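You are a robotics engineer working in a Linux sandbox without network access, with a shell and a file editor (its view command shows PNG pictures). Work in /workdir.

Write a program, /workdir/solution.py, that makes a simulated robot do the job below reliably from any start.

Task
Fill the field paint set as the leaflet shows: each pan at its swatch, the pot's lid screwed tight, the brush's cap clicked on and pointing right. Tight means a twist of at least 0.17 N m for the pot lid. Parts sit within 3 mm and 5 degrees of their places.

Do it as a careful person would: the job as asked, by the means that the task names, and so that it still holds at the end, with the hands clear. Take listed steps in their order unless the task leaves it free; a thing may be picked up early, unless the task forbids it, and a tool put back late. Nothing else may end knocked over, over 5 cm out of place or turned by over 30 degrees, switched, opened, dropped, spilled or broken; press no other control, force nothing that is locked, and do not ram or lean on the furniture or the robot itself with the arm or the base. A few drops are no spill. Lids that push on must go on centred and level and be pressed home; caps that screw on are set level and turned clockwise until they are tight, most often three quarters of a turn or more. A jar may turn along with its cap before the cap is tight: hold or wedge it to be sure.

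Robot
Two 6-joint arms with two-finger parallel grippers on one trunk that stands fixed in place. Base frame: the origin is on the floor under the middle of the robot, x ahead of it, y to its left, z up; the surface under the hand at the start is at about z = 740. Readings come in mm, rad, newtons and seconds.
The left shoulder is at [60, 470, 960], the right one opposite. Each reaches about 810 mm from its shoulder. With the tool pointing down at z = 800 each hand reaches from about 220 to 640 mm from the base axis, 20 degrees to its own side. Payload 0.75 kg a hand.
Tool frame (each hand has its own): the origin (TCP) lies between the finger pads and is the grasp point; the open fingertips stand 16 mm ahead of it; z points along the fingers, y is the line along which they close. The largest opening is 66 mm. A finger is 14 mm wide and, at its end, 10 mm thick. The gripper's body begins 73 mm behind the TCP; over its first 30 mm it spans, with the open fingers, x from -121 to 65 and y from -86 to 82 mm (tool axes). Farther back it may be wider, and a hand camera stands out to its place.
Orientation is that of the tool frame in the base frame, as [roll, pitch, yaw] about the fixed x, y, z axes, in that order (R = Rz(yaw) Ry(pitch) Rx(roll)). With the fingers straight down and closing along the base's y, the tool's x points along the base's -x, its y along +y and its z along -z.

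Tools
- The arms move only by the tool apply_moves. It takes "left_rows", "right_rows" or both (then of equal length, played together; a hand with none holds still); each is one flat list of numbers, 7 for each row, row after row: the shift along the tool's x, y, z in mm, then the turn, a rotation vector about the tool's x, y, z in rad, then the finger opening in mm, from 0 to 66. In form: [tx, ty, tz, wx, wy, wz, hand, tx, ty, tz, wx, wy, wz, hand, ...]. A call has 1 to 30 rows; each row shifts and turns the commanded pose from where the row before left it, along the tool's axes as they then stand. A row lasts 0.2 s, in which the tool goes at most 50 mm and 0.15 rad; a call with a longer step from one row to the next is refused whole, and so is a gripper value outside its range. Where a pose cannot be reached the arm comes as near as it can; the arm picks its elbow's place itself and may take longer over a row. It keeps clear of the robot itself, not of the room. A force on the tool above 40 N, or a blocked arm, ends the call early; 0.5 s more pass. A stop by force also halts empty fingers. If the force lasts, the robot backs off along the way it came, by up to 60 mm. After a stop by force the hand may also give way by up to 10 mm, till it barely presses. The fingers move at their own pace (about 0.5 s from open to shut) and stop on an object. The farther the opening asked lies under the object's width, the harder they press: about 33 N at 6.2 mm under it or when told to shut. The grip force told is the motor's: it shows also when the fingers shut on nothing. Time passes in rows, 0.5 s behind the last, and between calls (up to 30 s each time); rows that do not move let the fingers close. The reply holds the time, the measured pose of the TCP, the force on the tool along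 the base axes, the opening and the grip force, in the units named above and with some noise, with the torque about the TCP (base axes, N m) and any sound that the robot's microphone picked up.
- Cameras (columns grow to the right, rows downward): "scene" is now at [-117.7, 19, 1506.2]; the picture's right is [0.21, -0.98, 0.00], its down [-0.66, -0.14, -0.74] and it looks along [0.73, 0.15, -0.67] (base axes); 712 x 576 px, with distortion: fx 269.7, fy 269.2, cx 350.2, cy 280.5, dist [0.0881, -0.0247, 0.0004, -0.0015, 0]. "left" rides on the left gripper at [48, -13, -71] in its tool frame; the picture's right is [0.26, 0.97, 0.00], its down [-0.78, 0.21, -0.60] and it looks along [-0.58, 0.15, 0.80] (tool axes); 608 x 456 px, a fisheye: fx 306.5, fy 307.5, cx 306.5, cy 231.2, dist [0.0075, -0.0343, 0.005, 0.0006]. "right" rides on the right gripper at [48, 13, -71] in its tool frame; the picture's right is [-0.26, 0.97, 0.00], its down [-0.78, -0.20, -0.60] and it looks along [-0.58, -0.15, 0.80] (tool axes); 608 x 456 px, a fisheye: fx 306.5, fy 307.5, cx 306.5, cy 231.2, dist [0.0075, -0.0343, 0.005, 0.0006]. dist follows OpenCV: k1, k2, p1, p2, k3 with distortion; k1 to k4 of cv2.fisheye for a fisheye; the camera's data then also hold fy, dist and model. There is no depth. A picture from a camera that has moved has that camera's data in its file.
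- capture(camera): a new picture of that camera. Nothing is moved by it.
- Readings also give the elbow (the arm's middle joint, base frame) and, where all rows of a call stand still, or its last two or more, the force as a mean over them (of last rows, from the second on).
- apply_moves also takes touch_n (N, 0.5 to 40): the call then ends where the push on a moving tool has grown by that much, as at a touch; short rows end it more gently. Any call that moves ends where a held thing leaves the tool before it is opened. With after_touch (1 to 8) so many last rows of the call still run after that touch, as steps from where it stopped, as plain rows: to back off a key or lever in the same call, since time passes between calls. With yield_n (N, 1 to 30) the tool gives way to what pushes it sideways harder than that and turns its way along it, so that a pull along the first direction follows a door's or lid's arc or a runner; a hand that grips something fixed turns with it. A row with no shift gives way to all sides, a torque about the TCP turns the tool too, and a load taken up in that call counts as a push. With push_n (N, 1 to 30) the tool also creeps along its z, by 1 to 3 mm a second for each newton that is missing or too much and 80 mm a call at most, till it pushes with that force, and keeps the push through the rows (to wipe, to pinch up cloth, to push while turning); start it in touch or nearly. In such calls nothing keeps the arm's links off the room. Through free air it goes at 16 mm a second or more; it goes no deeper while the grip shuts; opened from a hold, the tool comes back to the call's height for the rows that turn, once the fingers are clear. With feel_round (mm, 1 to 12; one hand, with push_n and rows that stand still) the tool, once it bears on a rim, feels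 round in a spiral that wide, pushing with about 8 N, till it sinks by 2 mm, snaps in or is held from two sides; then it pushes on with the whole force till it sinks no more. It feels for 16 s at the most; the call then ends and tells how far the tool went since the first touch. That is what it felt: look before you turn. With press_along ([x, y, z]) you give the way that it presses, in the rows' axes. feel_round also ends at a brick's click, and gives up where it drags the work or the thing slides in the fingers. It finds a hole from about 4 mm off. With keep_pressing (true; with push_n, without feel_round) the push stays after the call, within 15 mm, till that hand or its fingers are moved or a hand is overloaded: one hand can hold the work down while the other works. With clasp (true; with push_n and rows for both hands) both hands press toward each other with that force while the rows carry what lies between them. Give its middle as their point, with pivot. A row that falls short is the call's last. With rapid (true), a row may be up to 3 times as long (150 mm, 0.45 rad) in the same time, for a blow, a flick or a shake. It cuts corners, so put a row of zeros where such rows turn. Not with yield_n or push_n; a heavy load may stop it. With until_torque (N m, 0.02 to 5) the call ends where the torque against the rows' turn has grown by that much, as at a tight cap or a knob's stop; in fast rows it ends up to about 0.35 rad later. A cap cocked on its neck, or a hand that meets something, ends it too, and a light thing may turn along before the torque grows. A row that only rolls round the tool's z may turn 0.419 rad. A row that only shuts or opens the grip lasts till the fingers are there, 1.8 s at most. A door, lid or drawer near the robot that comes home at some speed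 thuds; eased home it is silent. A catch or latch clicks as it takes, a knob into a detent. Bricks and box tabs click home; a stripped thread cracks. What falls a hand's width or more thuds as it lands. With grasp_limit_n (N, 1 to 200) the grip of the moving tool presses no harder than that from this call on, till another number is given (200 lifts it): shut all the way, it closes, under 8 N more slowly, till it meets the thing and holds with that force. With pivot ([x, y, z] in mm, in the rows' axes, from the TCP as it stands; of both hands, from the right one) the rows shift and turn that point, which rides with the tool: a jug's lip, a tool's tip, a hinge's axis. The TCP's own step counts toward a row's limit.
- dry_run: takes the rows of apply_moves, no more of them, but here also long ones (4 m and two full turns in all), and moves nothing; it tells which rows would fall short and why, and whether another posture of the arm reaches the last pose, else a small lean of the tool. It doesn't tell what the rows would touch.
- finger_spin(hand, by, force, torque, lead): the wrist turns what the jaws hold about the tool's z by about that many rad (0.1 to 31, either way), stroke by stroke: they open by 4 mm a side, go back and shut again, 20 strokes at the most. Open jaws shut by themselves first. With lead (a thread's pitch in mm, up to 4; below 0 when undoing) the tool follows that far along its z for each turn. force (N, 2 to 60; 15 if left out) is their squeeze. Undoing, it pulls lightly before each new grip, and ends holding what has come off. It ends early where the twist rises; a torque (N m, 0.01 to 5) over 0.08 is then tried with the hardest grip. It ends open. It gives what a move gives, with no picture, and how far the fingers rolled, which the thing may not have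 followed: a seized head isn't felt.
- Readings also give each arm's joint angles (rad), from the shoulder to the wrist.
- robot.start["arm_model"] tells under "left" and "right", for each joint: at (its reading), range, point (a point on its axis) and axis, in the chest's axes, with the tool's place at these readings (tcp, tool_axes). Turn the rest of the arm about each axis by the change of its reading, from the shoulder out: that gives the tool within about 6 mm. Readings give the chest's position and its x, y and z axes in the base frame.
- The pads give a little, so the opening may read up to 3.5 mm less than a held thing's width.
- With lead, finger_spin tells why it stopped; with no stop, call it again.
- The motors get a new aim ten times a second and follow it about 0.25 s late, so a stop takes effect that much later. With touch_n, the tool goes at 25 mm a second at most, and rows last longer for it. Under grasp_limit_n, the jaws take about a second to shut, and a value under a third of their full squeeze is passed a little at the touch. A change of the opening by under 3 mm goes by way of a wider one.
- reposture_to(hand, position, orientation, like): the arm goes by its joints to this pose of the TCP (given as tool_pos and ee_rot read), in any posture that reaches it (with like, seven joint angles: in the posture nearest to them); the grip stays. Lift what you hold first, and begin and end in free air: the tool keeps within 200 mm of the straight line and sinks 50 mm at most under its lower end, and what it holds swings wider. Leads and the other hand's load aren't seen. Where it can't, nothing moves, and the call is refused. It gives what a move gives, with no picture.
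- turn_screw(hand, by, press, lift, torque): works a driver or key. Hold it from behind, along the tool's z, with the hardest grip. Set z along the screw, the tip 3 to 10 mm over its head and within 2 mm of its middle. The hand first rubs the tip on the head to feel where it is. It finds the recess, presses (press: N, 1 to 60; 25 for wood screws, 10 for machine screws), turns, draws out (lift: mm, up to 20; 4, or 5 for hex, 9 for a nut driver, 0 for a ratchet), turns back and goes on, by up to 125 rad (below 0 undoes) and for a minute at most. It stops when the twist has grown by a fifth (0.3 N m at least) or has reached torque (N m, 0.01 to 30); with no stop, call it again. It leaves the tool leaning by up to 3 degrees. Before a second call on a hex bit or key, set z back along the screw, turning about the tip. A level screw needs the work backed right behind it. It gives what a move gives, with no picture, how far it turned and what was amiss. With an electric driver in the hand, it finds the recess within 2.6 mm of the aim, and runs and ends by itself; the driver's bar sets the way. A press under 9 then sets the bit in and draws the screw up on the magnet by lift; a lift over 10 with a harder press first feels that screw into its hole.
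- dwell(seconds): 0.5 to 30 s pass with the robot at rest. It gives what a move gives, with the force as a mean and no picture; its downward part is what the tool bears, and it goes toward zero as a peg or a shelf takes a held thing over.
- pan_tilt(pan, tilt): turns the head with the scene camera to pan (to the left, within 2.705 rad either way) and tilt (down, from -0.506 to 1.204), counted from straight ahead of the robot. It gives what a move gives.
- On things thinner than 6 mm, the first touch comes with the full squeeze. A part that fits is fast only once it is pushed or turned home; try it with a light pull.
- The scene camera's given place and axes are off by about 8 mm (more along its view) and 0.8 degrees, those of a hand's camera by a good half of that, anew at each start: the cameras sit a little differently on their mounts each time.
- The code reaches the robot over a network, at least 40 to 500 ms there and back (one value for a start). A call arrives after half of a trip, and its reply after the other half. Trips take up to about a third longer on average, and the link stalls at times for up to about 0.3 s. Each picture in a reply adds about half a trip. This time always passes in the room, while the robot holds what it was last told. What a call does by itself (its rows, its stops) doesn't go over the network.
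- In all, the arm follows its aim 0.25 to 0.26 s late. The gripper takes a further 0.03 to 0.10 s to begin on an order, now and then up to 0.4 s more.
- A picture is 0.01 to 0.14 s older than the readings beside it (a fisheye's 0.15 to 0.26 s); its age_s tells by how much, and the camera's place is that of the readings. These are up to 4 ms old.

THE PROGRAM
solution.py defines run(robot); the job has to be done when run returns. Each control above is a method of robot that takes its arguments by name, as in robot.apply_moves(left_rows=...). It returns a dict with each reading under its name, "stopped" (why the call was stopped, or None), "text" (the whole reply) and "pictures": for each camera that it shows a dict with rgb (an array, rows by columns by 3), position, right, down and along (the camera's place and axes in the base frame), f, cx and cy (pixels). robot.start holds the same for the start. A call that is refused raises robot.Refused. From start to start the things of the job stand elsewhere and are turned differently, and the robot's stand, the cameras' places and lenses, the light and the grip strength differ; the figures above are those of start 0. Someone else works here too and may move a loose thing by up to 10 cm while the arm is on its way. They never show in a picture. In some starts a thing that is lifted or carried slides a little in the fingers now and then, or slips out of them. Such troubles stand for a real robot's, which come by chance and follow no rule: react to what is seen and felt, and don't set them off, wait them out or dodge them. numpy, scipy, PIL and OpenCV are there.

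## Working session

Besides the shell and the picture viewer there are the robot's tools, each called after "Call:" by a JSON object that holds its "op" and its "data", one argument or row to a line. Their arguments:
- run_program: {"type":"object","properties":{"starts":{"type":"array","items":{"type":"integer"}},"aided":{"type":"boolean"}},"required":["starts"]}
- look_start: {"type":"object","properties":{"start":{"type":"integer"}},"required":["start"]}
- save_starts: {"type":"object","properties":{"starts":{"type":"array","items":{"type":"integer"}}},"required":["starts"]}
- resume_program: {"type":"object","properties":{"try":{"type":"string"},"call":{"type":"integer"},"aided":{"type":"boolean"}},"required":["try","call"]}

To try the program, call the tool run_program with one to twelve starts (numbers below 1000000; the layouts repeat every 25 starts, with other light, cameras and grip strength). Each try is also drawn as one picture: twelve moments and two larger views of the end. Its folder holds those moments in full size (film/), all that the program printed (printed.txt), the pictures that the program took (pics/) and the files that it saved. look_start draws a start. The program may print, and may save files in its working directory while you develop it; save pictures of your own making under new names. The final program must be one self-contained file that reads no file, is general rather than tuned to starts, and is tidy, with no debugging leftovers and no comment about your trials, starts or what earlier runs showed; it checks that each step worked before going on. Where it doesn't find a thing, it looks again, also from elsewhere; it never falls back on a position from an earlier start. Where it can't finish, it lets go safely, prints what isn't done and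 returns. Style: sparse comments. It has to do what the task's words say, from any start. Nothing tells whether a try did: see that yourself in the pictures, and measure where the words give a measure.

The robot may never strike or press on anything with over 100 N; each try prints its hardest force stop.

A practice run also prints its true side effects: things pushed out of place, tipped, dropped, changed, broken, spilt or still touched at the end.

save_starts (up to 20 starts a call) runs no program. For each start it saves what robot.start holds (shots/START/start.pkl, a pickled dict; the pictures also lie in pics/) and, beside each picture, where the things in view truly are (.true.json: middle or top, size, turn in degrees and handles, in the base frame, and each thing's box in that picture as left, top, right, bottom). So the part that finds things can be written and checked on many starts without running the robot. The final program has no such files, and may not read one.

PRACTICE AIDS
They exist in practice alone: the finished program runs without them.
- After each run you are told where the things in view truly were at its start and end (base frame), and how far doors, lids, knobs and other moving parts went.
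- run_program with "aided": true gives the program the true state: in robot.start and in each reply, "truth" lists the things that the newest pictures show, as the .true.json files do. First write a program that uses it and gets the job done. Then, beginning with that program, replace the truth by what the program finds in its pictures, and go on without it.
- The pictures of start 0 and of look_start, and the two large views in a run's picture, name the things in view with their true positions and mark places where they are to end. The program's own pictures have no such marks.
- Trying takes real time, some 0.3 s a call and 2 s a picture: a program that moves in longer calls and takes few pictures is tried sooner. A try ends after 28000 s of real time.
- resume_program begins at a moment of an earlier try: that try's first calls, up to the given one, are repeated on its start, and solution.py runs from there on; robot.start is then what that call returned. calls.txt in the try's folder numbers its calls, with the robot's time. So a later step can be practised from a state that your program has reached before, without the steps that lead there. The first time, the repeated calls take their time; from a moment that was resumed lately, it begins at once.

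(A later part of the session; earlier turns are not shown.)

```bash
cd /workdir/dev; cat src/e_things.py src/f_scene.py
```

```text
# ---------------------------------------------------------------- the loose things

PIXEL = 1.5
SKEWS = (-26 * DEG, -13 * DEG, 13 * DEG, 26 * DEG)
WAYS = np.array([(-1.0, 1), (-1, -1), (1, 1), (1, -1)])


def level_picture(view, z):
    """The picture as a plan at height z: its logarithm, where it is free, and each pixel's place."""
    spans = [np.arange(max(low, at - 240), min(high, at + 240), PIXEL) for (low, high), at in zip(FIELD, view.eye)]
    places = np.stack(np.meshgrid(*spans, [z]), -1)[:, :, 0]
    if min(places.shape[:2]) < 80:
        return None
    pixels = view.project(places)
    free = view.covers(places) & (sample(view.free, pixels, cv2.INTER_NEAREST) > 0)
    return (np.log(sample(view.image, pixels) + 8), free, places) if free.sum() > 1000 else None


def ridges(plan):
    return np.minimum(cv2.morphologyEx(plan[..., 2], cv2.MORPH_TOPHAT, np.ones((5, 5))), 0.2)


def colours_at(view, pose, **spans):
    """Hue, saturation and value of the picture on a grid of a thing's points."""
    colours = sample(view.image, view.project(carry(pose, grid_of(**spans)[:, :3])))
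    return cv2.cvtColor(colours[None] / 255, cv2.COLOR_RGB2HSV)[0].T


def oblongs(view, mask, size):
    """Level poses for the mask's blobs that are about as large as the top of a box."""
    for _, blob in blobs(mask & (view.free > 0), 25):
        border = max(cv2.findContours(blob.astype(np.uint8), cv2.RETR_EXTERNAL, cv2.CHAIN_APPROX_NONE)[0], key=len)
        points = view.on_level(border[:, 0], MAT_Z + size[2])[:, :2].astype(np.float32)
        centre, sides, angle = cv2.minAreaRect(points)
        shares = np.sort(sides) / size[:2]
        if 0.6 < shares.min() and shares.max() < 1.27 and cv2.contourArea(points) > 0.65 * np.prod(sides):
            yield flat(*centre, MAT_Z + size[2] / 2, (angle + 90 * (sides[0] > sides[1])) * DEG)


class Thing:
    """A part of the set, with its looks, the ways to hold it and its place in the base.

    period is the turn about z that leaves it the same, or 0 if any does; bite is how far above
    its bottom the fingertips end; headings are those from which the jaws can take it.
    """
    period = likeness = np.pi
    faint, clarity, flat_top, bite, rise, let_go = 4.0, 0.7, True, 8.5, 3.3, 6.0
    floors, tilts = (MAT_Z, TABLE_Z, BASE_Z - DEPTH, BASE_Z), [(0, 0)]
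    headings, leans = np.arange(4) * np.pi / 2, np.array([-16, -8, 0, 8, 16, 24, 31, 38, 45]) * DEG
    skews, marks, plays, fastening = (), (), [(0, 0, 0)], None

    def __init__(self):
        self.pose = self.held = self.last_seen = self.trouble = None
        self.placed, self.fast, self.seen_from, self.turned = False, False, np.inf, np.eye(4)
        if self.name in HOLLOWS:
            self.seat = flat(*HOLLOWS[self.name][:2], self.size[2] / 2 - DEPTH)
            self.room = np.array(HOLLOWS[self.name][2:])

    @property
    def done(self):
        return self.placed and (self.fast or not self.fastening)

    @property
    def solid(self):
        return corners(self.size)

    @cached_property
    def hull(self):
        """Points all over its bounding box."""
        spans = zip('xyz', self.solid.min(0), self.solid.max(0))
        return grid_of(**{axis: np.linspace(low, high, 2 + int((high - low) / 20)) for axis, low, high in spans})[:, :3]

    @property
    def box(self):
        low, high = self.solid.min(0), self.solid.max(0)
        return self.pose @ frame((low + high) / 2), high - low, not self.period

    @property
    def turns(self):
        return np.array([flat(0, 0, 0, yaw) for yaw in np.arange(0, 6.2, self.period or np.pi / 8)])

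    def grips(self):
        """Hand poses in the thing's frame; those askew are for what lies far off."""
        angles = list(product(self.headings, self.leans))
        angles += [(heading + skew, lean) for heading, skew, lean in product(self.headings, self.skews, self.leans[-3:])]
        return np.array([flat(0, 0, 0, heading) @ self.grip(lean) for heading, lean in angles])

    def grip(self, lean):
        return frame((3 * np.tan(lean), 0, self.bite - self.size[2] / 2 + 4 * abs(np.sin(lean))), pointing(0, lean))

    def widths(self, grips):
        return np.where(np.abs(grips[..., 0, 1]) > 0.7, *self.size[:2])

    def spans(self, grips):
        return self.widths(grips) + 25 * self.skew(grips)

    def skew(self, grips):
        return np.abs(grips[..., :2, 1]).min(-1) * bool(self.skews)

    def squared(self, held):
        """Its pose in the hand once the jaws have centred it and turned it to face them."""
        if not self.period:
            held = held @ flat(0, 0, 0, np.arctan2(-held[1, 0], held[1, 1]))
        jaw = held[1, :3]
        face = np.sign(jaw) * (np.abs(jaw) == np.abs(jaw).max())
        return frame(held[:3, 3] * (1, 0, 1), held[:3, :3] @ turn(np.cross(face, jaw)))

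    def update(self, pose, view):
        """Takes a new pose, turned as much like the old one as the thing's shape allows."""
        if self.pose is not None:
            back = yaw_of(inv(pose) @ self.pose)
            pose = pose @ flat(0, 0, 0, back - wrap(back, self.likeness) if self.period else back)
        self.pose, self.last_seen, self.seen_from = pose, pose[:3, 3], norm(view.eye - pose[:3, 3])

    def lose(self):
        self.pose, self.held, self.placed, self.fast, self.seen_from = None, None, False, False, np.inf

    def corner(self, way):
        return np.r_[(way if self.period else unit(way)) * self.size[:2] / 2, -self.size[2] / 2]

    def tipped(self, way, inset, depth):
        """Its pose in the base, tipped so that a bottom corner leads into the hollow, inset from the walls."""
        lead = self.corner(way)[:2] * 2 / self.size[:2]
        slope = lead * self.rise / self.size[:2]
        rotation = turn((-slope[1], slope[0], 0))
        place = np.r_[self.seat[:2, 3] + lead * (self.room / 2 - inset), -depth]
        return frame(place - rotation @ self.corner(way), rotation)

    def ways(self, scene):
        return WAYS

    def arrival(self, way):
        return self.tipped(way, 0.5, 3.5)

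    def waiting(self, way):
        """Its pose in the base while the hand's camera looks for the base."""
        return raised(self.arrival(way), 24)

    def fits_in(self, off):
        """Whether a pose, counted from its place, is near enough."""
        return norm(off[:3, 3]) < 2 and tilt_of(off) < 3.5 * DEG

    def fit_in_hand(self, view, held):
        """Its fit at a pose in the hand, or nearby if it has plainly slid between the pads."""
        best = still = self.fit(view, view.hand @ held, (0.15, 0.15, 0.15, 0.004, 0.004, 0.004), (9, 6, 4, 3, 2, 2))
        jaw = np.abs(held[1, :3])
        for slide in ((0, 0, 0), (4, 0, 0), (-4, 0, 0), (0, 0, 4), (0, 0, -4), (4, 0, 6), (-4, 0, 6)):
            if best.share > 0.82:
                break
            fit = self.fit(view, view.hand @ shifted(held, slide), np.r_[2 - 1.5 * jaw, 0.02 + 0.06 * jaw], (10, 7, 4, 3, 2, 2))
            best = max(best, fit, key=lambda f: f.quality + 0.12 * (f is still))
        return best

    def meets(self, scene):
        """The things that the hand may come close to as this one goes in."""
        return [self]

    def awkwardness(self, grips):
        return (np.maximum(0, slant(grips) - 0.35) / 0.12) ** 2 + (self.skew(grips) / 0.07) ** 2

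    def fit(self, view, guess, spread, reaches):
        paint_in_hand = isinstance(self, Pan) and self.held is not None
        return Fit(view, self.edges, guess, spread, reaches, view.lit if paint_in_hand else None, faint=self.faint)

    def looks_right(self, view, pose):
        return True

    def guesses(self, view, base):
        """Where a plan of the picture is most like the thing's pattern."""
        level = level_picture(view, MAT_Z + self.size[2] - 2)
        if level is None:
            return
        plan, free, places = level
        feature = self.feature(plan).astype(np.float32)
        weight = cv2.blur(free.astype(np.float32), (41, 41)) + 1e-6
        feature = cv2.GaussianBlur(np.where(free, feature, cv2.blur(feature * free, (41, 41)) / weight), (0, 0), 1)
        half = int(norm(self.size[:2]) / 2 / PIXEL) + 7
        x, y = np.meshgrid(*[np.arange(-half, half + 1) * PIXEL] * 2)
        yaws = np.arange(0, np.pi if self.period else 0.01, 5 / self.size.max())
        patterns = [self.pattern(x * np.cos(yaw) + y * np.sin(yaw), y * np.cos(yaw) - x * np.sin(yaw)) for yaw in yaws]
        scores = np.array([cv2.filter2D(feature, -1, pattern.astype(np.float32)) for pattern in patterns])
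        best = scores.max(0) * free
        least = 0.5 * best.max()
        for _ in range(4):
            row, column = np.unravel_index(best.argmax(), best.shape)
            guess = flat(*places[row, column, :2], MAT_Z + self.size[2] / 2, yaws[scores[:, row, column].argmax()])
            if best[row, column] > least and self.looks_right(view, guess):
                yield from [guess, guess @ flat(0, 0, 0, np.pi)][:1 + (self.period > np.pi)]
            cv2.circle(best, (int(column), int(row)), 12, 0, -1)

    def settle(self, view, guess, base, likely):
        """The best fit near a guess: level, preferably on the floor nearest a likely height, or else aslant."""
        top = np.array([0, 0, self.size[2] / 2 * self.flat_top])
        pixel = view.project(carry(guess, top))

        def resting(floor, tilt=(0, 0)):
            rotation = turn(UP * yaw_of(guess)) @ turn((*tilt, 0))
            return frame(view.on_level(pixel, floor + self.size[2] / 2 + top[2]) - rotation @ top, rotation)

        floors = [floor for floor in self.floors if (floor > MAT_Z + 10) == on_base(base, resting(floor))] or [MAT_Z]
        floors.sort(key=lambda floor: abs(floor - likely))
        fits = [self.fit(view, resting(floor), (5, 5, 1.2, 0.008, 0.008, 0.15), (7, 5, 3, 2, 2)) for floor in floors]
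        vague = (norm(view.eye - guess[:3, 3]) / 450) ** 2
        level = max(fits, key=lambda fit: fit.quality + vague * (fit is fits[0]))
        if not 0.25 < level.quality < 0.85:
            return level
        fits = [self.fit(view, resting(np.mean(floors[:2]) + 2, tilt), (5, 5, 4, 0.1, 0.1, 0.15), (8, 5, 4, 3, 2, 2))
                for tilt in self.tilts]
        return max([level] + fits, key=lambda fit: fit.quality + max(0.12, vague) * (fit is level))

    def accepts(self, view, fit):
        place = fit.pose[:3, 3]
        return (fit.share > 0.72 and fit.share * fit.seen > 0.62 and TABLE_Z - 5 < place[2] < BASE_Z + 50
                and view.covers(place) and self.looks_right(view, fit.pose))

    def find(self, view, base):
        """The fit of the thing wherever this picture shows it, or None."""
        fits = [self.settle(view, guess, base, self.floors[0]) for guess in self.guesses(view, base)]
        return max((fit for fit in fits if self.accepts(view, fit)), key=lambda fit: fit.quality * fit.seen, default=None)


def contrast(inside, around):
    """A pattern that sums to the difference between two regions."""
    around = around & ~inside
    return inside / inside.sum() - around / around.sum()


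class Pan(Thing):
    size = np.array([19.0, 30.0, 13.0])
    faint, clarity, skews = 12.0, 0.87, SKEWS

    def __init__(self, colour):
        self.name, self.colour = f'{colour} pan', colour
        lack = 1.1 - cv2.cvtColor(np.float32([[(HUES[colour], 0.85, 0.85)]]), cv2.COLOR_HSV2RGB)[0, 0]
        self.marks = rectangle(0, 0, 6.5, 17.05, 28.05, lack / lack.sum(), step=1.5)
        super().__init__()

    def ways(self, scene):
        """Toward a filled neighbour, so that the raised side hangs over an empty slot."""
        after = scene.pans[scene.pans.index(self) + 1:][:1]
        return WAYS[2:] if after and after[0].placed else WAYS[:2]

    def awkwardness(self, grips):
        return super().awkwardness(grips) + 4 * (self.widths(grips) < 25)

    def edges(self, eye):
        return self.marks

    def guesses(self, view, base):
        for guess in oblongs(view, view.paints[self.colour], self.size):
            below = view.on_level(view.project(carry(guess, (0, 0, 6.5))), BASE_Z)
            if norm(carry(base, SWATCHES) - below, axis=1).min() > 7:
                yield guess


class Eraser(Thing):
    name, size, skews = 'eraser', np.array([24.0, 35.8, 14.0]), SKEWS
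    tilts = [(0.42, 0), (-0.42, 0), (0, 0.42), (0, -0.42)]

    def edges(self, eye):
        top = rectangle(0, 0, 6.1, *(self.size[:2] - 0.2), DARKER, step=2, trim=2.5)
        near = (np.cross(top[:, 3:6], UP) * unit(eye - top[:, :3])).sum(1) > 0.08
        return np.vstack([outline(corners(self.size - 4), eye, 2), top[near]])

    def guesses(self, view, base):
        """Grey patches that are smooth within an edge."""
        smooth = np.log(cv2.GaussianBlur(view.image, (0, 0), 1.0) + 8)
        slope = norm([cv2.Sobel(smooth, -1, *order, scale=1 / 8) for order in ((1, 0), (0, 1))], axis=(0, 3))
        grey, found = np.ptp(smooth, axis=-1) < 0.4, []
        for limit in (0.012, 0.018, 0.027, 0.04, 0.06):
            for guess in oblongs(view, grey & (slope < limit), self.size):
                if view.covers(guess[:3, 3]) and all(apart(guess, other) > 3 for other in found):
                    found.append(guess)
        return found

    def looks_right(self, view, pose):
        _, saturation, value = colours_at(view, pose, x=(-6, 0, 6), y=(-11, -4, 4, 11), z=[7])
        colours = [np.log(sample(view.image, view.project(carry(pose, ring(0, 0, 7, radius)[:, :3]))) + 8) for radius in (7, 30)]
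        blueness = [np.median(colour[:, 2] - colour[:, 1]) for colour in colours]
        return np.median(saturation) < 0.33 and value.std() < 0.07 * value.mean() and blueness[0] > blueness[1] + 0.025


class Plate(Thing):
    name, size = 'mixing plate', np.array([85.0, 48.0, 14.0])
    tilts = [(0.15, 0), (-0.15, 0), (0, 0.15), (0, -0.15)]
    headings, skews, rise = (0, np.pi), SKEWS[1:3], 4.0
    marks = np.vstack([rectangle(0, 0, 7, 79.1, 42.3, BRIGHTER, trim=5)]
                      + [line((x + 1.4 * side, -21 * side, 3.9), (x + 1.4 * side, 21 * side, 3.9), DARKER, trim=3)
                         for x in (-14, 14) for side in (1, -1)])
    shell = (corners((76.5, 39.5, 0))[::2, None] + drum((5.7, 3), (-5.7, 2.1))[::3]).reshape(-1, 3)
    feature = staticmethod(ridges)

    def edges(self, eye):
        return np.vstack([self.marks, outline(self.shell, eye, 1.3, step=3)])

    @staticmethod
    def pattern(x, y):
        whole = (abs(x) < 44) & (abs(y) < 25.5)
        return contrast(whole & ((abs(x) > 38) | (abs(y) > 19.5) | (abs(abs(x) - 14) < 3)), whole)


class Pot(Thing):
    name, size, period = 'pot', np.array([42.0, 42.0, 40.0]), 0
    bite, rise, headings = 22.0, 4.5, np.arange(16) * np.pi / 8
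    mouth = ring(0, 0, 20, 16.45, BRIGHTER)
    solid = drum((-20, 21), (8, 21), (20, 18.4))
    shell = drum((-18.6, 19.6), (7.6, 19.6), (18.6, 16.95))
    feature = staticmethod(ridges)

    def edges(self, eye):
        return np.vstack([self.mouth, outline(self.shell, eye, 1.4, step=2.5)])
< truncated lines 314-337 >
...f(off) < 5 * DEG

    def meets(self, scene):
        return [self, scene.pot]

    def awkwardness(self, grips):
        return (slant(grips) / 0.04) ** 2

    def edges(self, eye):
        return outline(self.solid, eye, 0, (1, 0, -0.6))

    @staticmethod
    def feature(plan):
        return -plan.max(-1)

    @staticmethod
    def pattern(x, y):
        return contrast(np.hypot(x, y) < 21, np.hypot(x, y) < 31)

    def looks_right(self, view, pose):
        _, saturation, value = colours_at(view, pose, x=(-11, 0, 11), y=(-11, 0, 11), z=[6])
        return np.median(saturation) < 0.4 and value.max() < 0.55 * view.brightness and value.std() < 0.03


class ShutPot(Thing):
    """The pot with the lid run down on it; it is held by the lid."""
    name, size, period, faint, clarity = 'pot', Pot.size, 0, Lid.faint, Lid.clarity
    bite, rise, headings, leans, fastening = 34.0, Pot.rise, Pot.headings, [0], 'screwed tight'
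    lid, top = Lid(), frame((0, 0, 16))
    solid = np.vstack([Pot.solid, carry(top, Lid.solid)])
    feature, pattern = staticmethod(Lid.feature), staticmethod(Lid.pattern)

    def grip(self, lean):
        return self.top @ self.lid.grip(lean)

    def widths(self, grips):
        return self.lid.widths(grips)

    def edges(self, eye):
        lid = self.lid.edges(eye - self.top[:3, 3]) + np.r_[self.top[:3, 3], np.zeros(6)]
        body = outline(np.vstack([Pot.shell, 0.94 * self.solid]), eye, 1.4)
        return lid if self.held is None else np.vstack([lid, body[body[:, 2] < 5]])

    def looks_right(self, view, pose):
        return self.lid.looks_right(view, pose @ self.top)


class Rod(Thing):
    period, flat_top = 2 * np.pi, False
    floors = (MAT_Z + 8, MAT_Z, TABLE_Z, BASE_Z - DEPTH, BASE_Z)
    let_go = 4.0
    turns = np.array([frame(rotation=turn((roll * DEG, 0, 0))) for roll in (0, -8, 8, -16, 16)])

    def grips(self):
        return np.array([frame((x, 0, 3.5 * abs(np.sin(lean)) - 3), pointing(heading, lean))
                         for x, heading, lean in product(self.holds, (0, np.pi), self.leans)])

    def ways(self, scene):
        return WAYS[:1]

    @staticmethod
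    def tube_edges(solid, eye, change):
        """The ends count thrice, as they tell how far off it is."""
        edges = outline(solid, eye, 0, change, step=1.8)
        return np.repeat(edges, 1 + 2 * (np.abs(edges[:, 3]) < 0.7), 0)


class Brush(Rod):
    """Its pose is that of the handle's middle, with x toward the bristles."""
    name, size, likeness = 'brush', np.array([70.0, 12.0, 12.0]), 2 * np.pi
    seat, holds = flat(GROOVE_END + 35, GROOVE_Y, 6 - DEPTH), (0, 8, 16)
    plays = [(x, 0, 0) for x in (0, 2.5, 5)]
    handle = drum((-35, 4.1), (-33.3, 5.7), (34.4, 5.7), (35, 5.1), axis=0)
    head = drum((36, 4), (48, 4), (62, 2.75), (68, 2.75), (81, 0.8), axis=0)
    solid = np.vstack([handle, head])

    def arrival(self, way):
        return shifted(self.seat, (2, 0, 7))

    def fits_in(self, off):
        return -2 < off[0, 3] < 5 and norm(off[1:3, 3]) < 2.2 and tilt_of(off) < 3 * DEG

    def edges(self, eye):
        head = outline(self.head, eye)
        return np.vstack([self.tube_edges(self.handle, eye, (0.5, 0, -0.5)), head[(head[:, 0] > 42) & (head[:, 0] < 70)]])

    @staticmethod
    def feature(plan):
        return np.clip(plan[..., 2] - plan[..., 0], 0.15, 0.5)

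    @staticmethod
    def pattern(x, y):
        return contrast((abs(x) < 35) & (abs(y) < 5.5), (abs(x) < 41) & (abs(y) < 12))

    def looks_right(self, view, pose):
        hue, saturation, _ = colours_at(view, pose, x=range(-30, 31, 5))
        return np.mean((abs(hue - 220) < 35) & (saturation > 0.15)) > 0.8


class Cap(Rod):
    """Its x runs from the mouth to the shut end."""
    name, size = 'cap', np.array([54.0, 12.0, 12.0])
    seat, holds, fastening = shifted(Brush.seat, (62, 0, 0)), (0, 20), 'clicked on'
    plays, clarity, mouth_seen = [(x, 0, 0) for x in range(0, 34, 3)], 0.55, False
    solid = drum((-27.05, 5.62), (25, 5.62), (26.4, 4.9), (27.05, 3.4), axis=0)

    def arrival(self, way):
        return shifted(self.seat, (24, 0, 0))

    def waiting(self, way):
        return shifted(self.seat, (-40, 0, 45))

    def fits_in(self, off):
        return -3 < off[0, 3] < 34 and norm(off[1:3, 3]) < 3 and tilt_of(off) < 5 * DEG

    def meets(self, scene):
        return [self, scene.brush]

    def lose(self):
        super().lose()
        self.mouth_seen = False

    def shows_mouth(self, view, end):
        """Whether the end at +1 or -1 along x is dark and uneven, as the opening is."""
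        face = colours_at(view, self.pose, x=[27 * end], y=np.linspace(-3, 3, 9), z=np.linspace(-2.5, 2.5, 9))[2]
        tube = colours_at(view, self.pose, x=range(-20, 21, 5), y=(-4, -2, 0, 2, 4), z=[4])[2]
        dark, bright = np.percentile(face, (10, 90))
        say('mouth', float(dark ** 2 / bright / np.median(tube)))  #dev
        return dark ** 2 < 0.37 * bright * np.median(tube)

    def edges(self, eye):
        return self.tube_edges(self.solid, eye, (-0.35, 0, 0.65))

    @staticmethod
    def feature(plan):
        return np.clip(plan[..., 1] - plan[..., 2], 0.5, 1.0)

    @staticmethod
    def pattern(x, y):
        return contrast((abs(x) < 26) & (abs(y) < 5.5), (abs(x) < 33) & (abs(y) < 12))

    def looks_right(self, view, pose):
        hue, saturation, _ = colours_at(view, pose, x=range(-21, 22, 3))
        return np.mean((abs(hue - 45) < 15) & (saturation > 0.45)) > 0.8


# ---------------------------------------------------------------- what stands where, and what is in reach

PLAY = 9.0
HOVER = 40.0
HOPELESS = 90.0
FINGER_POINTS = np.array([(-5 - 0.35 * back + across * (10 + 0.56 * back), side * (0.08 * back + out * (2 + 0.34 * back)), -back)
                          for back, side, across, out in product((0, 4, 9, 15, 22, 30, 40, 52, 66), (1, -1), (0, 0.5, 1), (0, 1))])
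FINGER_SIDES = np.array([(0, side / 2, 0) for _, side, _ in product(range(9), (1, -1), range(6))])
BODY_POINTS = np.vstack([grid_of(x=(-30, 22), y=np.linspace(-86, 86, 7), z=(-86, -120)),
                         grid_of(x=(42, 65), y=(-26, 0, 26), z=(-85, -105)),
                         grid_of(x=(-126, -95, -65), y=(-28, 28), z=(-109, -155))])[:, :3]


def hand_points(hands, openings):
    """Points all over the hand, for each of its poses and openings."""
    jaws = FINGER_POINTS + FINGER_SIDES * np.broadcast_to(openings, len(hands))[:, None, None]
    points = np.concatenate([jaws, np.broadcast_to(BODY_POINTS, (len(hands), *BODY_POINTS.shape))], 1)
    return points @ hands[:, :3, :3].transpose(0, 2, 1) + hands[:, None, :3, 3]


def gaps(points, box):
    """How far points lie outside a box or an upright cylinder."""
    pose, size, is_round = box
    local = np.abs(carry(inv(pose), points))
    out = local - size / 2
    if is_round:
        out = np.stack([norm(local[..., :2], axis=-1) - size[0] / 2, out[..., 2]], -1)
    return norm(np.maximum(out, 0), axis=-1) + np.minimum(out.max(-1), 0)


class Scene:
    """What is known of the table, and the choice of grips and places that follows from it."""

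    def __init__(self, arms):
        self.arms = arms
        self.pans = [Pan(colour) for colour in HUES]
        self.eraser, self.plate, self.pot, self.lid, self.brush, self.cap = Eraser(), Plate(), Pot(), Lid(), Brush(), Cap()
        self.things = self.pans + [self.eraser, self.plate, self.pot, self.lid, self.brush, self.cap]
        self.base = self.mat = None
        self.fixtures = []

    def standing(self, *ignored):
        return [thing for thing in self.things if thing.pose is not None and thing.held is None and thing not in ignored]

    def boxes(self, *ignored):
        base = [] if self.base is None else [(raised(self.base, -9), BASE_SIZE, False)]
        return base + self.fixtures + [thing.box for thing in self.standing(*ignored)]

    def covered(self, thing, pose):
        """Whether a pose for the eraser lies in the plate, whose wells look like it."""
        return thing is self.eraser and self.plate in self.standing() and gaps(pose[:3, 3], self.plate.box) < 4

    def shut_pot(self):
        """From here on pot and lid are one thing."""
        shut = ShutPot()
        shut.pose, shut.last_seen, shut.placed = self.lid.pose @ inv(shut.top), self.lid.last_seen, True
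        at = self.things.index(self.pot)
        self.things[at:at + 2] = [shut]
        self.pot = shut

    def move_base(self, pose):
        for thing in self.standing():
            if thing.placed:
                thing.pose = pose @ inv(self.base) @ thing.pose
        self.base = pose

    def note_furniture(self):
        """The mat lies at least under what stands level on it, the rods' rests under them, the leaflet behind it all."""
        level = [thing for thing in self.standing(self.plate, self.eraser) if thing.box[0][2, 3] - thing.size[2] / 2 > MAT_Z - 4]
        points = np.vstack([carry(self.base, corners(BASE_SIZE))] + [carry(thing.pose, thing.solid) for thing in level])
        self.mat = cv2.convexHull(points[:, :2].astype(np.float32))
        foot = max([points[:, 0].max()] + [carry(thing.pose, thing.solid)[:, 0].max() - 15 for thing in self.standing()]) + 35
        leaflet = frame((foot, self.base[1, 3], TABLE_Z), turn((0, 12 * DEG, 0))) @ frame((50, 0, 160))
        self.fixtures.append((leaflet, np.array([100, 560, 320]), False))
        for rod, places in ((self.brush, (-26, 26)), (self.cap, (-21, 21))):
            if rod.pose is not None:
                self.fixtures += [(rod.pose @ frame((x, 0, -7)), np.array([6, 23, 14]), False) for x in places]

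    def clearances(self, points, ignored=(), floor=MAT_Z):
        """For each set of points, its distance from each obstacle."""
        return np.stack([points[..., 2].min(-1) - floor] + [gaps(points, box).min(-1) for box in self.boxes(*ignored)], -1)

    def effort(self, arm, hands, openings, ignored=(), floor=MAT_Z):
        """A cost for each of these poses: it grows as the arm nears its limits or the hand nears things."""
        cost = np.full(len(hands), np.inf)
        stretch = np.maximum(arm.chain.stretch(hands), arm.chain.stretch(frame(UP * HOVER) @ hands))
        near = np.flatnonzero(stretch < arm.chain.reach - 10)
        if len(near):
            q = arm.postures(hands[near])
            points = hand_points(hands[near], np.broadcast_to(openings, len(hands))[near])
            clear = self.clearances(points, ignored, floor)
            cost[near] = ((np.maximum(0, stretch[near] - arm.chain.reach + 45) / 15) ** 2 + (q[:, 5] / 2.2) ** 4
                          + (np.maximum(0, 0.7 - q[:, 4]) / 0.2) ** 2 + (slant(hands[near]) / 0.4) ** 2
                          + (10 * np.exp(-clear / 1.8) + 30 * np.maximum(0, -clear)).sum(-1))
        return np.nan_to_num(cost, nan=np.inf, posinf=np.inf)

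    def taking(self, arm, thing, pose, grips):
        floor = min(MAT_Z, carry(pose, thing.solid)[:, 2].min()) - 2
        return self.effort(arm, pose @ grips, thing.spans(grips) + PLAY, [thing], floor) + (thing.skew(grips) / 0.12) ** 2

    def seating(self, arm, thing, grips, from_here=False):
        """For each grip, the least cost of putting the thing in its place, and that place's turn and way."""
        choices = list(product(thing.turns, thing.ways(self)))
        hands = np.array([self.base @ thing.arrival(way) @ spin @ grips for spin, way in choices])
        openings = np.tile(thing.widths(grips) + thing.let_go, len(choices))
        hands = hands.reshape(-1, 4, 4)
        costs = self.effort(arm, hands, openings, thing.meets(self))
        if from_here:
            costs += 2 * arm.detour(np.vstack([self.base @ thing.waiting(way) @ spin @ grips for spin, way in choices]))
        costs = costs.reshape(len(choices), -1) + thing.awkwardness(grips)
        return costs.min(0), [choices[i] for i in costs.argmin(0)]

    def spare_places(self, thing):
        """Free spots on the mat."""
        low, high = self.mat.min((0, 1)), self.mat.max((0, 1))
        spots = grid_of(x=np.arange(low[0], high[0], 24), y=np.arange(low[1], high[1], 24), z=[MAT_Z + thing.size[2] / 2])[:, :3]
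        radius = norm(thing.solid[:, :2], axis=1).max()
        inside = np.array([cv2.pointPolygonTest(self.mat, spot[:2], True) for spot in spots]) > min(radius, 20) - 5
        free = self.clearances(spots[:, None], [thing], 0).min(-1) > min(radius, 48) + 7
        return spots[inside & free]

    def stopover(self, thing, first, grips, costs, second):
        """The best place for one arm to set a thing down and another to take it from: cost, first grip and place."""
        others = thing.grips()
        seat = self.seating(second, thing, others)[0]
        others, seat = others[np.argsort(seat)[:14]], np.sort(seat)[:14]
        spots = self.spare_places(thing)
        far = sum(np.maximum(0, norm((spots - arm.chain.shoulder)[:, :2], axis=1) - 500) ** 2 for arm in (first, second))
        best = np.inf, None, None
        for spot in spots[np.argsort(far + norm(spots - self.base[:3, 3], axis=1))[:5]]:
            for yaw in np.arange(0, thing.period or 0.1, np.pi / 8):
                rest = flat(*spot, yaw)
                if self.clearances(carry(rest, thing.hull)[None], [thing], 0).min() < 6:
                    continue
                onward = (self.taking(second, thing, rest, others) + seat).min()
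                if onward + costs.min() < best[0]:
                    there = self.taking(first, thing, rest, np.vstack(thing.turns[:, None] @ grips)).reshape(-1, len(grips))
                    cost = there.min(0) + costs
                    if cost.min() + onward < best[0]:
                        best = cost.min() + onward, grips[cost.argmin()], rest @ thing.turns[there[:, cost.argmin()].argmin()]
        return best

    def plan(self, thing):
        """The arm and grip to take a thing with, and where to set it down first if one move will not do."""
        grips = thing.grips()
        take = {arm: self.taking(arm, thing, thing.pose, grips) + arm.detour(raised(thing.pose, HOVER) @ grips) for arm in self.arms}
        seat = {arm: self.seating(arm, thing, grips)[0] for arm in self.arms}
        best = min(((costs.min(), arm, grips[costs.argmin()], None) for arm in self.arms for costs in [take[arm] + seat[arm]]),
                   key=lambda option: option[0])
        for first, second in product(self.arms, repeat=2):
            bother = 7 + 2 * (first is not second)
            if take[first].min() + seat[second].min() + bother < min(best[0], HOPELESS):
                few = np.argsort(take[first])[:14]
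                cost, grip, rest = self.stopover(thing, first, grips[few], take[first][few], second)
                if cost + bother < best[0]:
                    best = cost + bother, first, grip, rest
        if best[0] > HOPELESS:
            raise Trouble(f'no way was found to bring the {thing.name} to its place')
        return best
```

```bash
cd /workdir/dev; cat src/a_geometry.py src/b_view.py
```

```text
"""Fills the field paint set: pans, eraser, mixing plate, pot and lid, brush and cap.

Lengths are in mm and poses are 4x4 matrices in the robot's base frame. A hand's pose is that
of its fingertips, and a thing's pose is that of its middle.
"""
from functools import cached_property
from itertools import chain, product

import cv2
import numpy as np
from scipy.optimize import least_squares
from scipy.spatial.transform import Rotation

DEG = np.pi / 180
UP = np.array([0.0, 0.0, 1.0])
TABLE_Z, MAT_Z, BASE_Z = 740.0, 751.0, 769.0
FIELD = (190.0, 700.0), (-480.0, 520.0)


def say(*a): pass  #dev
def note(*a, **k): pass  #dev
class Trouble(Exception):
    """A step did not go as meant."""


# ---------------------------------------------------------------- geometry

def turn(vector):
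    return Rotation.from_rotvec(vector).as_matrix()


def rotvec(matrix):
    return Rotation.from_matrix(matrix[..., :3, :3]).as_rotvec()


def frame(position=(0, 0, 0), rotation=np.eye(3)):
    pose = np.eye(4)
    pose[:3, :3], pose[:3, 3] = rotation, position
    return pose


def flat(x, y, z, yaw=0.0):
    return frame((x, y, z), turn(UP * yaw))


def shifted(pose, shift):
    return frame(pose[:3, 3] + shift, pose[:3, :3])


def raised(pose, height):
    return shifted(pose, UP * height)


def carry(pose, points):
    return np.asarray(points, float) @ pose[:3, :3].T + pose[:3, 3]


def yaw_of(pose):
    return np.arctan2(pose[1, 0] - pose[0, 1], pose[0, 0] + pose[1, 1])


def tilt_of(pose):
    return np.arccos(np.clip(pose[2, 2], -1, 1))


def slant(hands):
    """How far fingers point from straight down."""
    return np.arccos(np.clip(-hands[..., 2, 2], -1, 1))


def wrap(angle, period=2 * np.pi):
    return (angle + period / 2) % period - period / 2


def unit(vector):
    return vector / (np.linalg.norm(vector, axis=-1, keepdims=True) + 1e-12)


def apart(a, b):
    return np.linalg.norm(a[:2, 3] - b[:2, 3])


def alike(a, b, distance, angle):
    return norm(a[:3, 3] - b[:3, 3]) < distance and norm(rotvec(inv(a) @ b)) < angle


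def pointing(heading, lean=0.0, roll=0.0):
    """Fingers down with the camera looking toward heading; a lean swings the tips that way."""
    return Rotation.from_euler('xyz', [roll, -lean, heading]).as_matrix() @ np.diag([-1.0, 1, -1])


def corners(size):
    return np.array(list(product((-0.5, 0.5), repeat=3))) * size


inv = np.linalg.inv
norm = np.linalg.norm


# ---------------------------------------------------------------- pictures and edge fitting

ANY, BRIGHTER, DARKER = np.zeros(3), np.full(3, 1 / 3), np.full(3, -1 / 3)


class View:
    """A hand camera's fisheye picture with the camera's pose."""

    def __init__(self, picture, pose):
        self.image = picture['rgb'].astype(np.float32)
        self.focal = np.array([picture['f'], picture['fy']])
        self.centre = np.array([picture['cx'], picture['cy']])
        self.dist = np.r_[picture['dist'][::-1], 1]
        self.pose = pose
        lit = np.zeros(self.image.shape[:2], np.uint8)
        cv2.fillConvexPoly(lit, cv2.convexHull(cv2.findNonZero((self.image.max(2) > 25).astype(np.uint8))), 1)
        self.free = self.lit = cv2.erode(lit, np.ones((9, 9)), borderValue=0)

    @property
    def eye(self):
        return self.pose[:3, 3]

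    @cached_property
    def brightness(self):
        return np.percentile(self.image.max(2)[self.free > 0], 80) / 255

    @cached_property
    def paints(self):
        return paint_masks(self.image)

    def project(self, points):
        local = (np.asarray(points, float) - self.eye) @ self.pose[:3, :3]
        radius = np.hypot(local[..., 0], local[..., 1]) + 1e-9
        angle = np.minimum(np.arctan2(radius, local[..., 2]), 1.5)
        scale = angle * np.polyval(self.dist, angle ** 2) / radius
        return local[..., :2] * scale[..., None] * self.focal + self.centre

    def rays(self, pixels):
        plane = (np.asarray(pixels, float) - self.centre) / self.focal
        angle = radius = norm(plane, axis=-1, keepdims=True)
        for _ in range(8):
            angle = radius / np.polyval(self.dist, angle ** 2)
        return np.concatenate([unit(plane) * np.sin(angle), np.cos(angle)], -1) @ self.pose[:3, :3].T

    def on_level(self, pixels, z):
        rays = self.rays(pixels)
        return self.eye + rays * (z - self.eye[2]) / np.minimum(rays[..., 2:], -0.02)

    def covers(self, points):
        """Whether points lie in the working field and are seen from near and from above."""
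        points = np.atleast_2d(points)
        back = self.eye - points
        within = np.all([(points[..., i] > low) & (points[..., i] < high) for i, (low, high) in enumerate(FIELD)], 0)
        return (within & (norm(back, axis=-1) < 310) & (unit(back)[..., 2] > 0.5)
                & (sample(self.lit, self.project(points), cv2.INTER_NEAREST) > 0))

    def shows(self, points):
        """Whether a thing at each of these points would be in clear view."""
        around = points[:, None] + ring(0, 0, 0, 32, count=8)[:, :3]
        return (self.covers(points) & (norm(points - self.eye, axis=1) < 280)
                & (sample(self.free, self.project(around), cv2.INTER_NEAREST) > 0).all(1))

    def without(self, solids, margin=2):
        """The mask of free pixels less the outlines of these convex solids."""
        free = self.free.copy()
        for points in solids:
            between = (points[:, None] + points[None]).reshape(-1, 3) / 2
            hull = cv2.convexHull(self.project(between).round().astype(np.int32))
            cv2.fillConvexPoly(free, hull, 0)
            cv2.polylines(free, [hull], True, 0, 2 * margin + 1)
        return free


def sample(image, pixels, mode=cv2.INTER_LINEAR):
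    grid = np.asarray(pixels, np.float32)
    values = cv2.remap(image, grid.reshape(len(grid), -1, 2), None, mode)
    return values.reshape(grid.shape[:-1] + image.shape[2:])


def line(a, b, change=ANY, step=3.0, trim=1.5):
    """Edge points: place, direction, and the change of colour from the edge's left to its right."""
    a, b = np.array(a, float), np.array(b, float)
    length, way = norm(b - a), unit(b - a)
    along = np.linspace(trim, length - trim, max(2, round(length / step)))
    return np.c_[a + along[:, None] * way, np.tile(np.r_[way, change], (len(along), 1))]


def rectangle(x, y, z, width, length, change=ANY, step=3.0, trim=1.5):
    ends = [(x + a * width / 2, y + b * length / 2, z) for a, b in ((-1, -1), (1, -1), (1, 1), (-1, 1))]
    return np.vstack([line(ends[i - 1], ends[i], change, step, trim) for i in range(4)])


def ring(x, y, z, radius, change=ANY, count=48):
    angle = np.arange(count) * 2 * np.pi / count
    cos, sin, zero = np.cos(angle), np.sin(angle), np.zeros(count)
    return np.c_[x + radius * cos, y + radius * sin, z + zero, -sin, cos, zero, np.tile(change, (count, 1))]


def outline(points, eye, rounding=0.0, change=ANY, step=2.0):
    """Edge points round a convex solid as seen from eye, with the solid on their left."""
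    rays = points - eye
    ahead = unit(rays.mean(0))
    across = unit(np.cross(ahead, (0.6, 0.8, 0.01)))
    plane = rays @ np.c_[across, np.cross(across, ahead)] / (rays @ ahead)[:, None]
    ends = points[cv2.convexHull(plane.astype(np.float32), returnPoints=False)[:, 0]]
    sides = np.roll(ends, -1, 0) - ends
    starts = np.r_[0, np.cumsum(norm(sides, axis=1))]
    along = np.arange(step / 2, starts[-1], step)
    side = np.searchsorted(starts, along) - 1
    way = unit(sides[side])
    place = ends[side] + way * (along - starts[side])[:, None]
    return np.c_[place + rounding * unit(np.cross(way, eye - place)), way, np.tile(change, (len(way), 1))]


def drum(*levels, axis=2):
    """Points of a round solid with these (height, radius) pairs."""
    return np.roll(np.vstack([ring(0, 0, z, radius, count=36)[:, :3] for z, radius in levels]), axis - 2, 1)


def edge_pixels(view, edges, pose):
    pixels = view.project(carry(pose, edges[:, :3]))
    along = unit(view.project(carry(pose, edges[:, :3] + edges[:, 3:6])) - pixels)
    return pixels, along, along[:, ::-1] * [-1, 1]


def response(steps, change):
    signed = (steps * change).sum(-1)
    return np.where(change.any(-1), signed, norm(steps, axis=-1) / np.sqrt(3))


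def find_edges(view, edges, pose, reach):
    """Where the picture shows each edge point, looking up to reach pixels across it."""
    pixels, along, across = edge_pixels(view, edges, pose)
    offsets = np.arange(-reach - 1.25, reach + 1.3, 0.5)
    grid = pixels[:, None] + across[:, None] * offsets[:, None]
    profile = sum(sample(view.image, grid + along[:, None] * side) for side in (-1.5, 0, 1.5)) / 3
    steps = response(profile[:, 3:] - profile[:, :-3], edges[:, None, 6:])
    offsets = offsets[1:-4] + 0.75
    before, here, after = steps[:, :-2], steps[:, 1:-1], steps[:, 2:]
    peaks = here * ((here >= before) & (here > after))
    best = (np.minimum(peaks, 30 + peaks / 4) * np.exp(-(offsets / (reach + 1)) ** 2)).argmax(1)
    pick = np.arange(len(edges)), best
    bend = np.minimum(before[pick] - 2 * here[pick] + after[pick], -1e-6)
    offset = offsets[best] + 0.25 * np.clip((before[pick] - after[pick]) / bend, -1, 1)
    return pixels + across * offset[:, None], across, peaks[pick]


def pose_jacobian(view, points, pose):
    """Pixels moved for a shift along, and a turn about, each of the pose's own axes."""
    pixels = view.project(carry(pose, points))
    moves = [np.tile(axis, (len(points), 1)) for axis in np.eye(3)] + [np.cross(axis, points) for axis in np.eye(3)]
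    return np.stack([(view.project(carry(pose, points + move * 1e-3)) - pixels) * 1e3 for move in moves], -1)


class Fit:
    """The pose at which a model's edges lie best on a picture, held to a prior by spread."""

    def __init__(self, view, model, prior, spread, reaches, free=None, start=None, faint=4.0):
        free = view.free if free is None else free
        stiffness = np.diag(0.7 / np.square(spread))
        self.pose = prior if start is None else start
        self.seen = self.share = self.support = self.quality = 0.0
        for reach in reaches:
            edges = model(carry(inv(self.pose), view.eye))
            seen = sample(free, view.project(carry(self.pose, edges[:, :3])), cv2.INTER_NEAREST) > 0
            edges = edges[seen]
            if len(edges) < 6:
                return
            found, across, strength = find_edges(view, edges, self.pose, reach)
            trust = np.clip(strength / faint - 0.7, 0, 1)
            slope = np.einsum('ni,nij->nj', across, pose_jacobian(view, edges[:, :3], self.pose))
            for scale in (reach / 2, reach / 3, reach / 5, reach / 6):
                miss = ((found - view.project(carry(self.pose, edges[:, :3]))) * across).sum(1)
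                weight = trust / (1 + (miss / (scale + 0.2)) ** 2)
                back = inv(self.pose) @ prior
                normal = slope.T @ (slope * weight[:, None]) + stiffness
                step = np.linalg.solve(normal, slope.T @ (weight * miss) + stiffness @ np.r_[back[:3, 3], rotvec(back)])
                self.pose = self.pose @ frame(step[:3], turn(step[3:]))
        good = (np.abs(miss) < 0.9) & (strength > faint)
        self.seen, self.share, self.support = seen.mean(), good.mean(), good.sum()
        self.quality = np.mean(trust / (1 + (miss / 0.7) ** 2))
        self.edges, self.good, self.miss, self.found = edges, good, miss, found  #dev


def sweep(view, edges, pose, moves, free=None, blur=1.5, cap=12.0):
    """Scores small moves of a pose (rows of shift and turn) by the picture's slopes on the edges."""
    free = view.free if free is None else free
    smooth = cv2.GaussianBlur(view.image, (0, 0), blur)
    slopes = [cv2.Sobel(smooth, -1, *order, scale=blur / 4) * free[..., None] for order in ((1, 0), (0, 1))]
    pixels, _, across = edge_pixels(view, edges, pose)
    grid = pixels[:, None] + np.einsum('nij,mj->nmi', pose_jacobian(view, edges[:, :3], pose), moves)
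    steps = sum(sample(slopes[i], grid) * across[:, i, None, None] for i in (0, 1))
    return np.clip(response(steps, edges[:, None, 6:]), 0, cap).mean(0)


def grid_of(**spans):
    """All moves made of the given values of x, y, z and yaw."""
    axes = [spans.get(name, [0]) for name in ('x', 'y', 'z', 'roll', 'pitch', 'yaw')]
    return np.stack(np.meshgrid(*axes), -1).reshape(-1, 6).astype(float)
```

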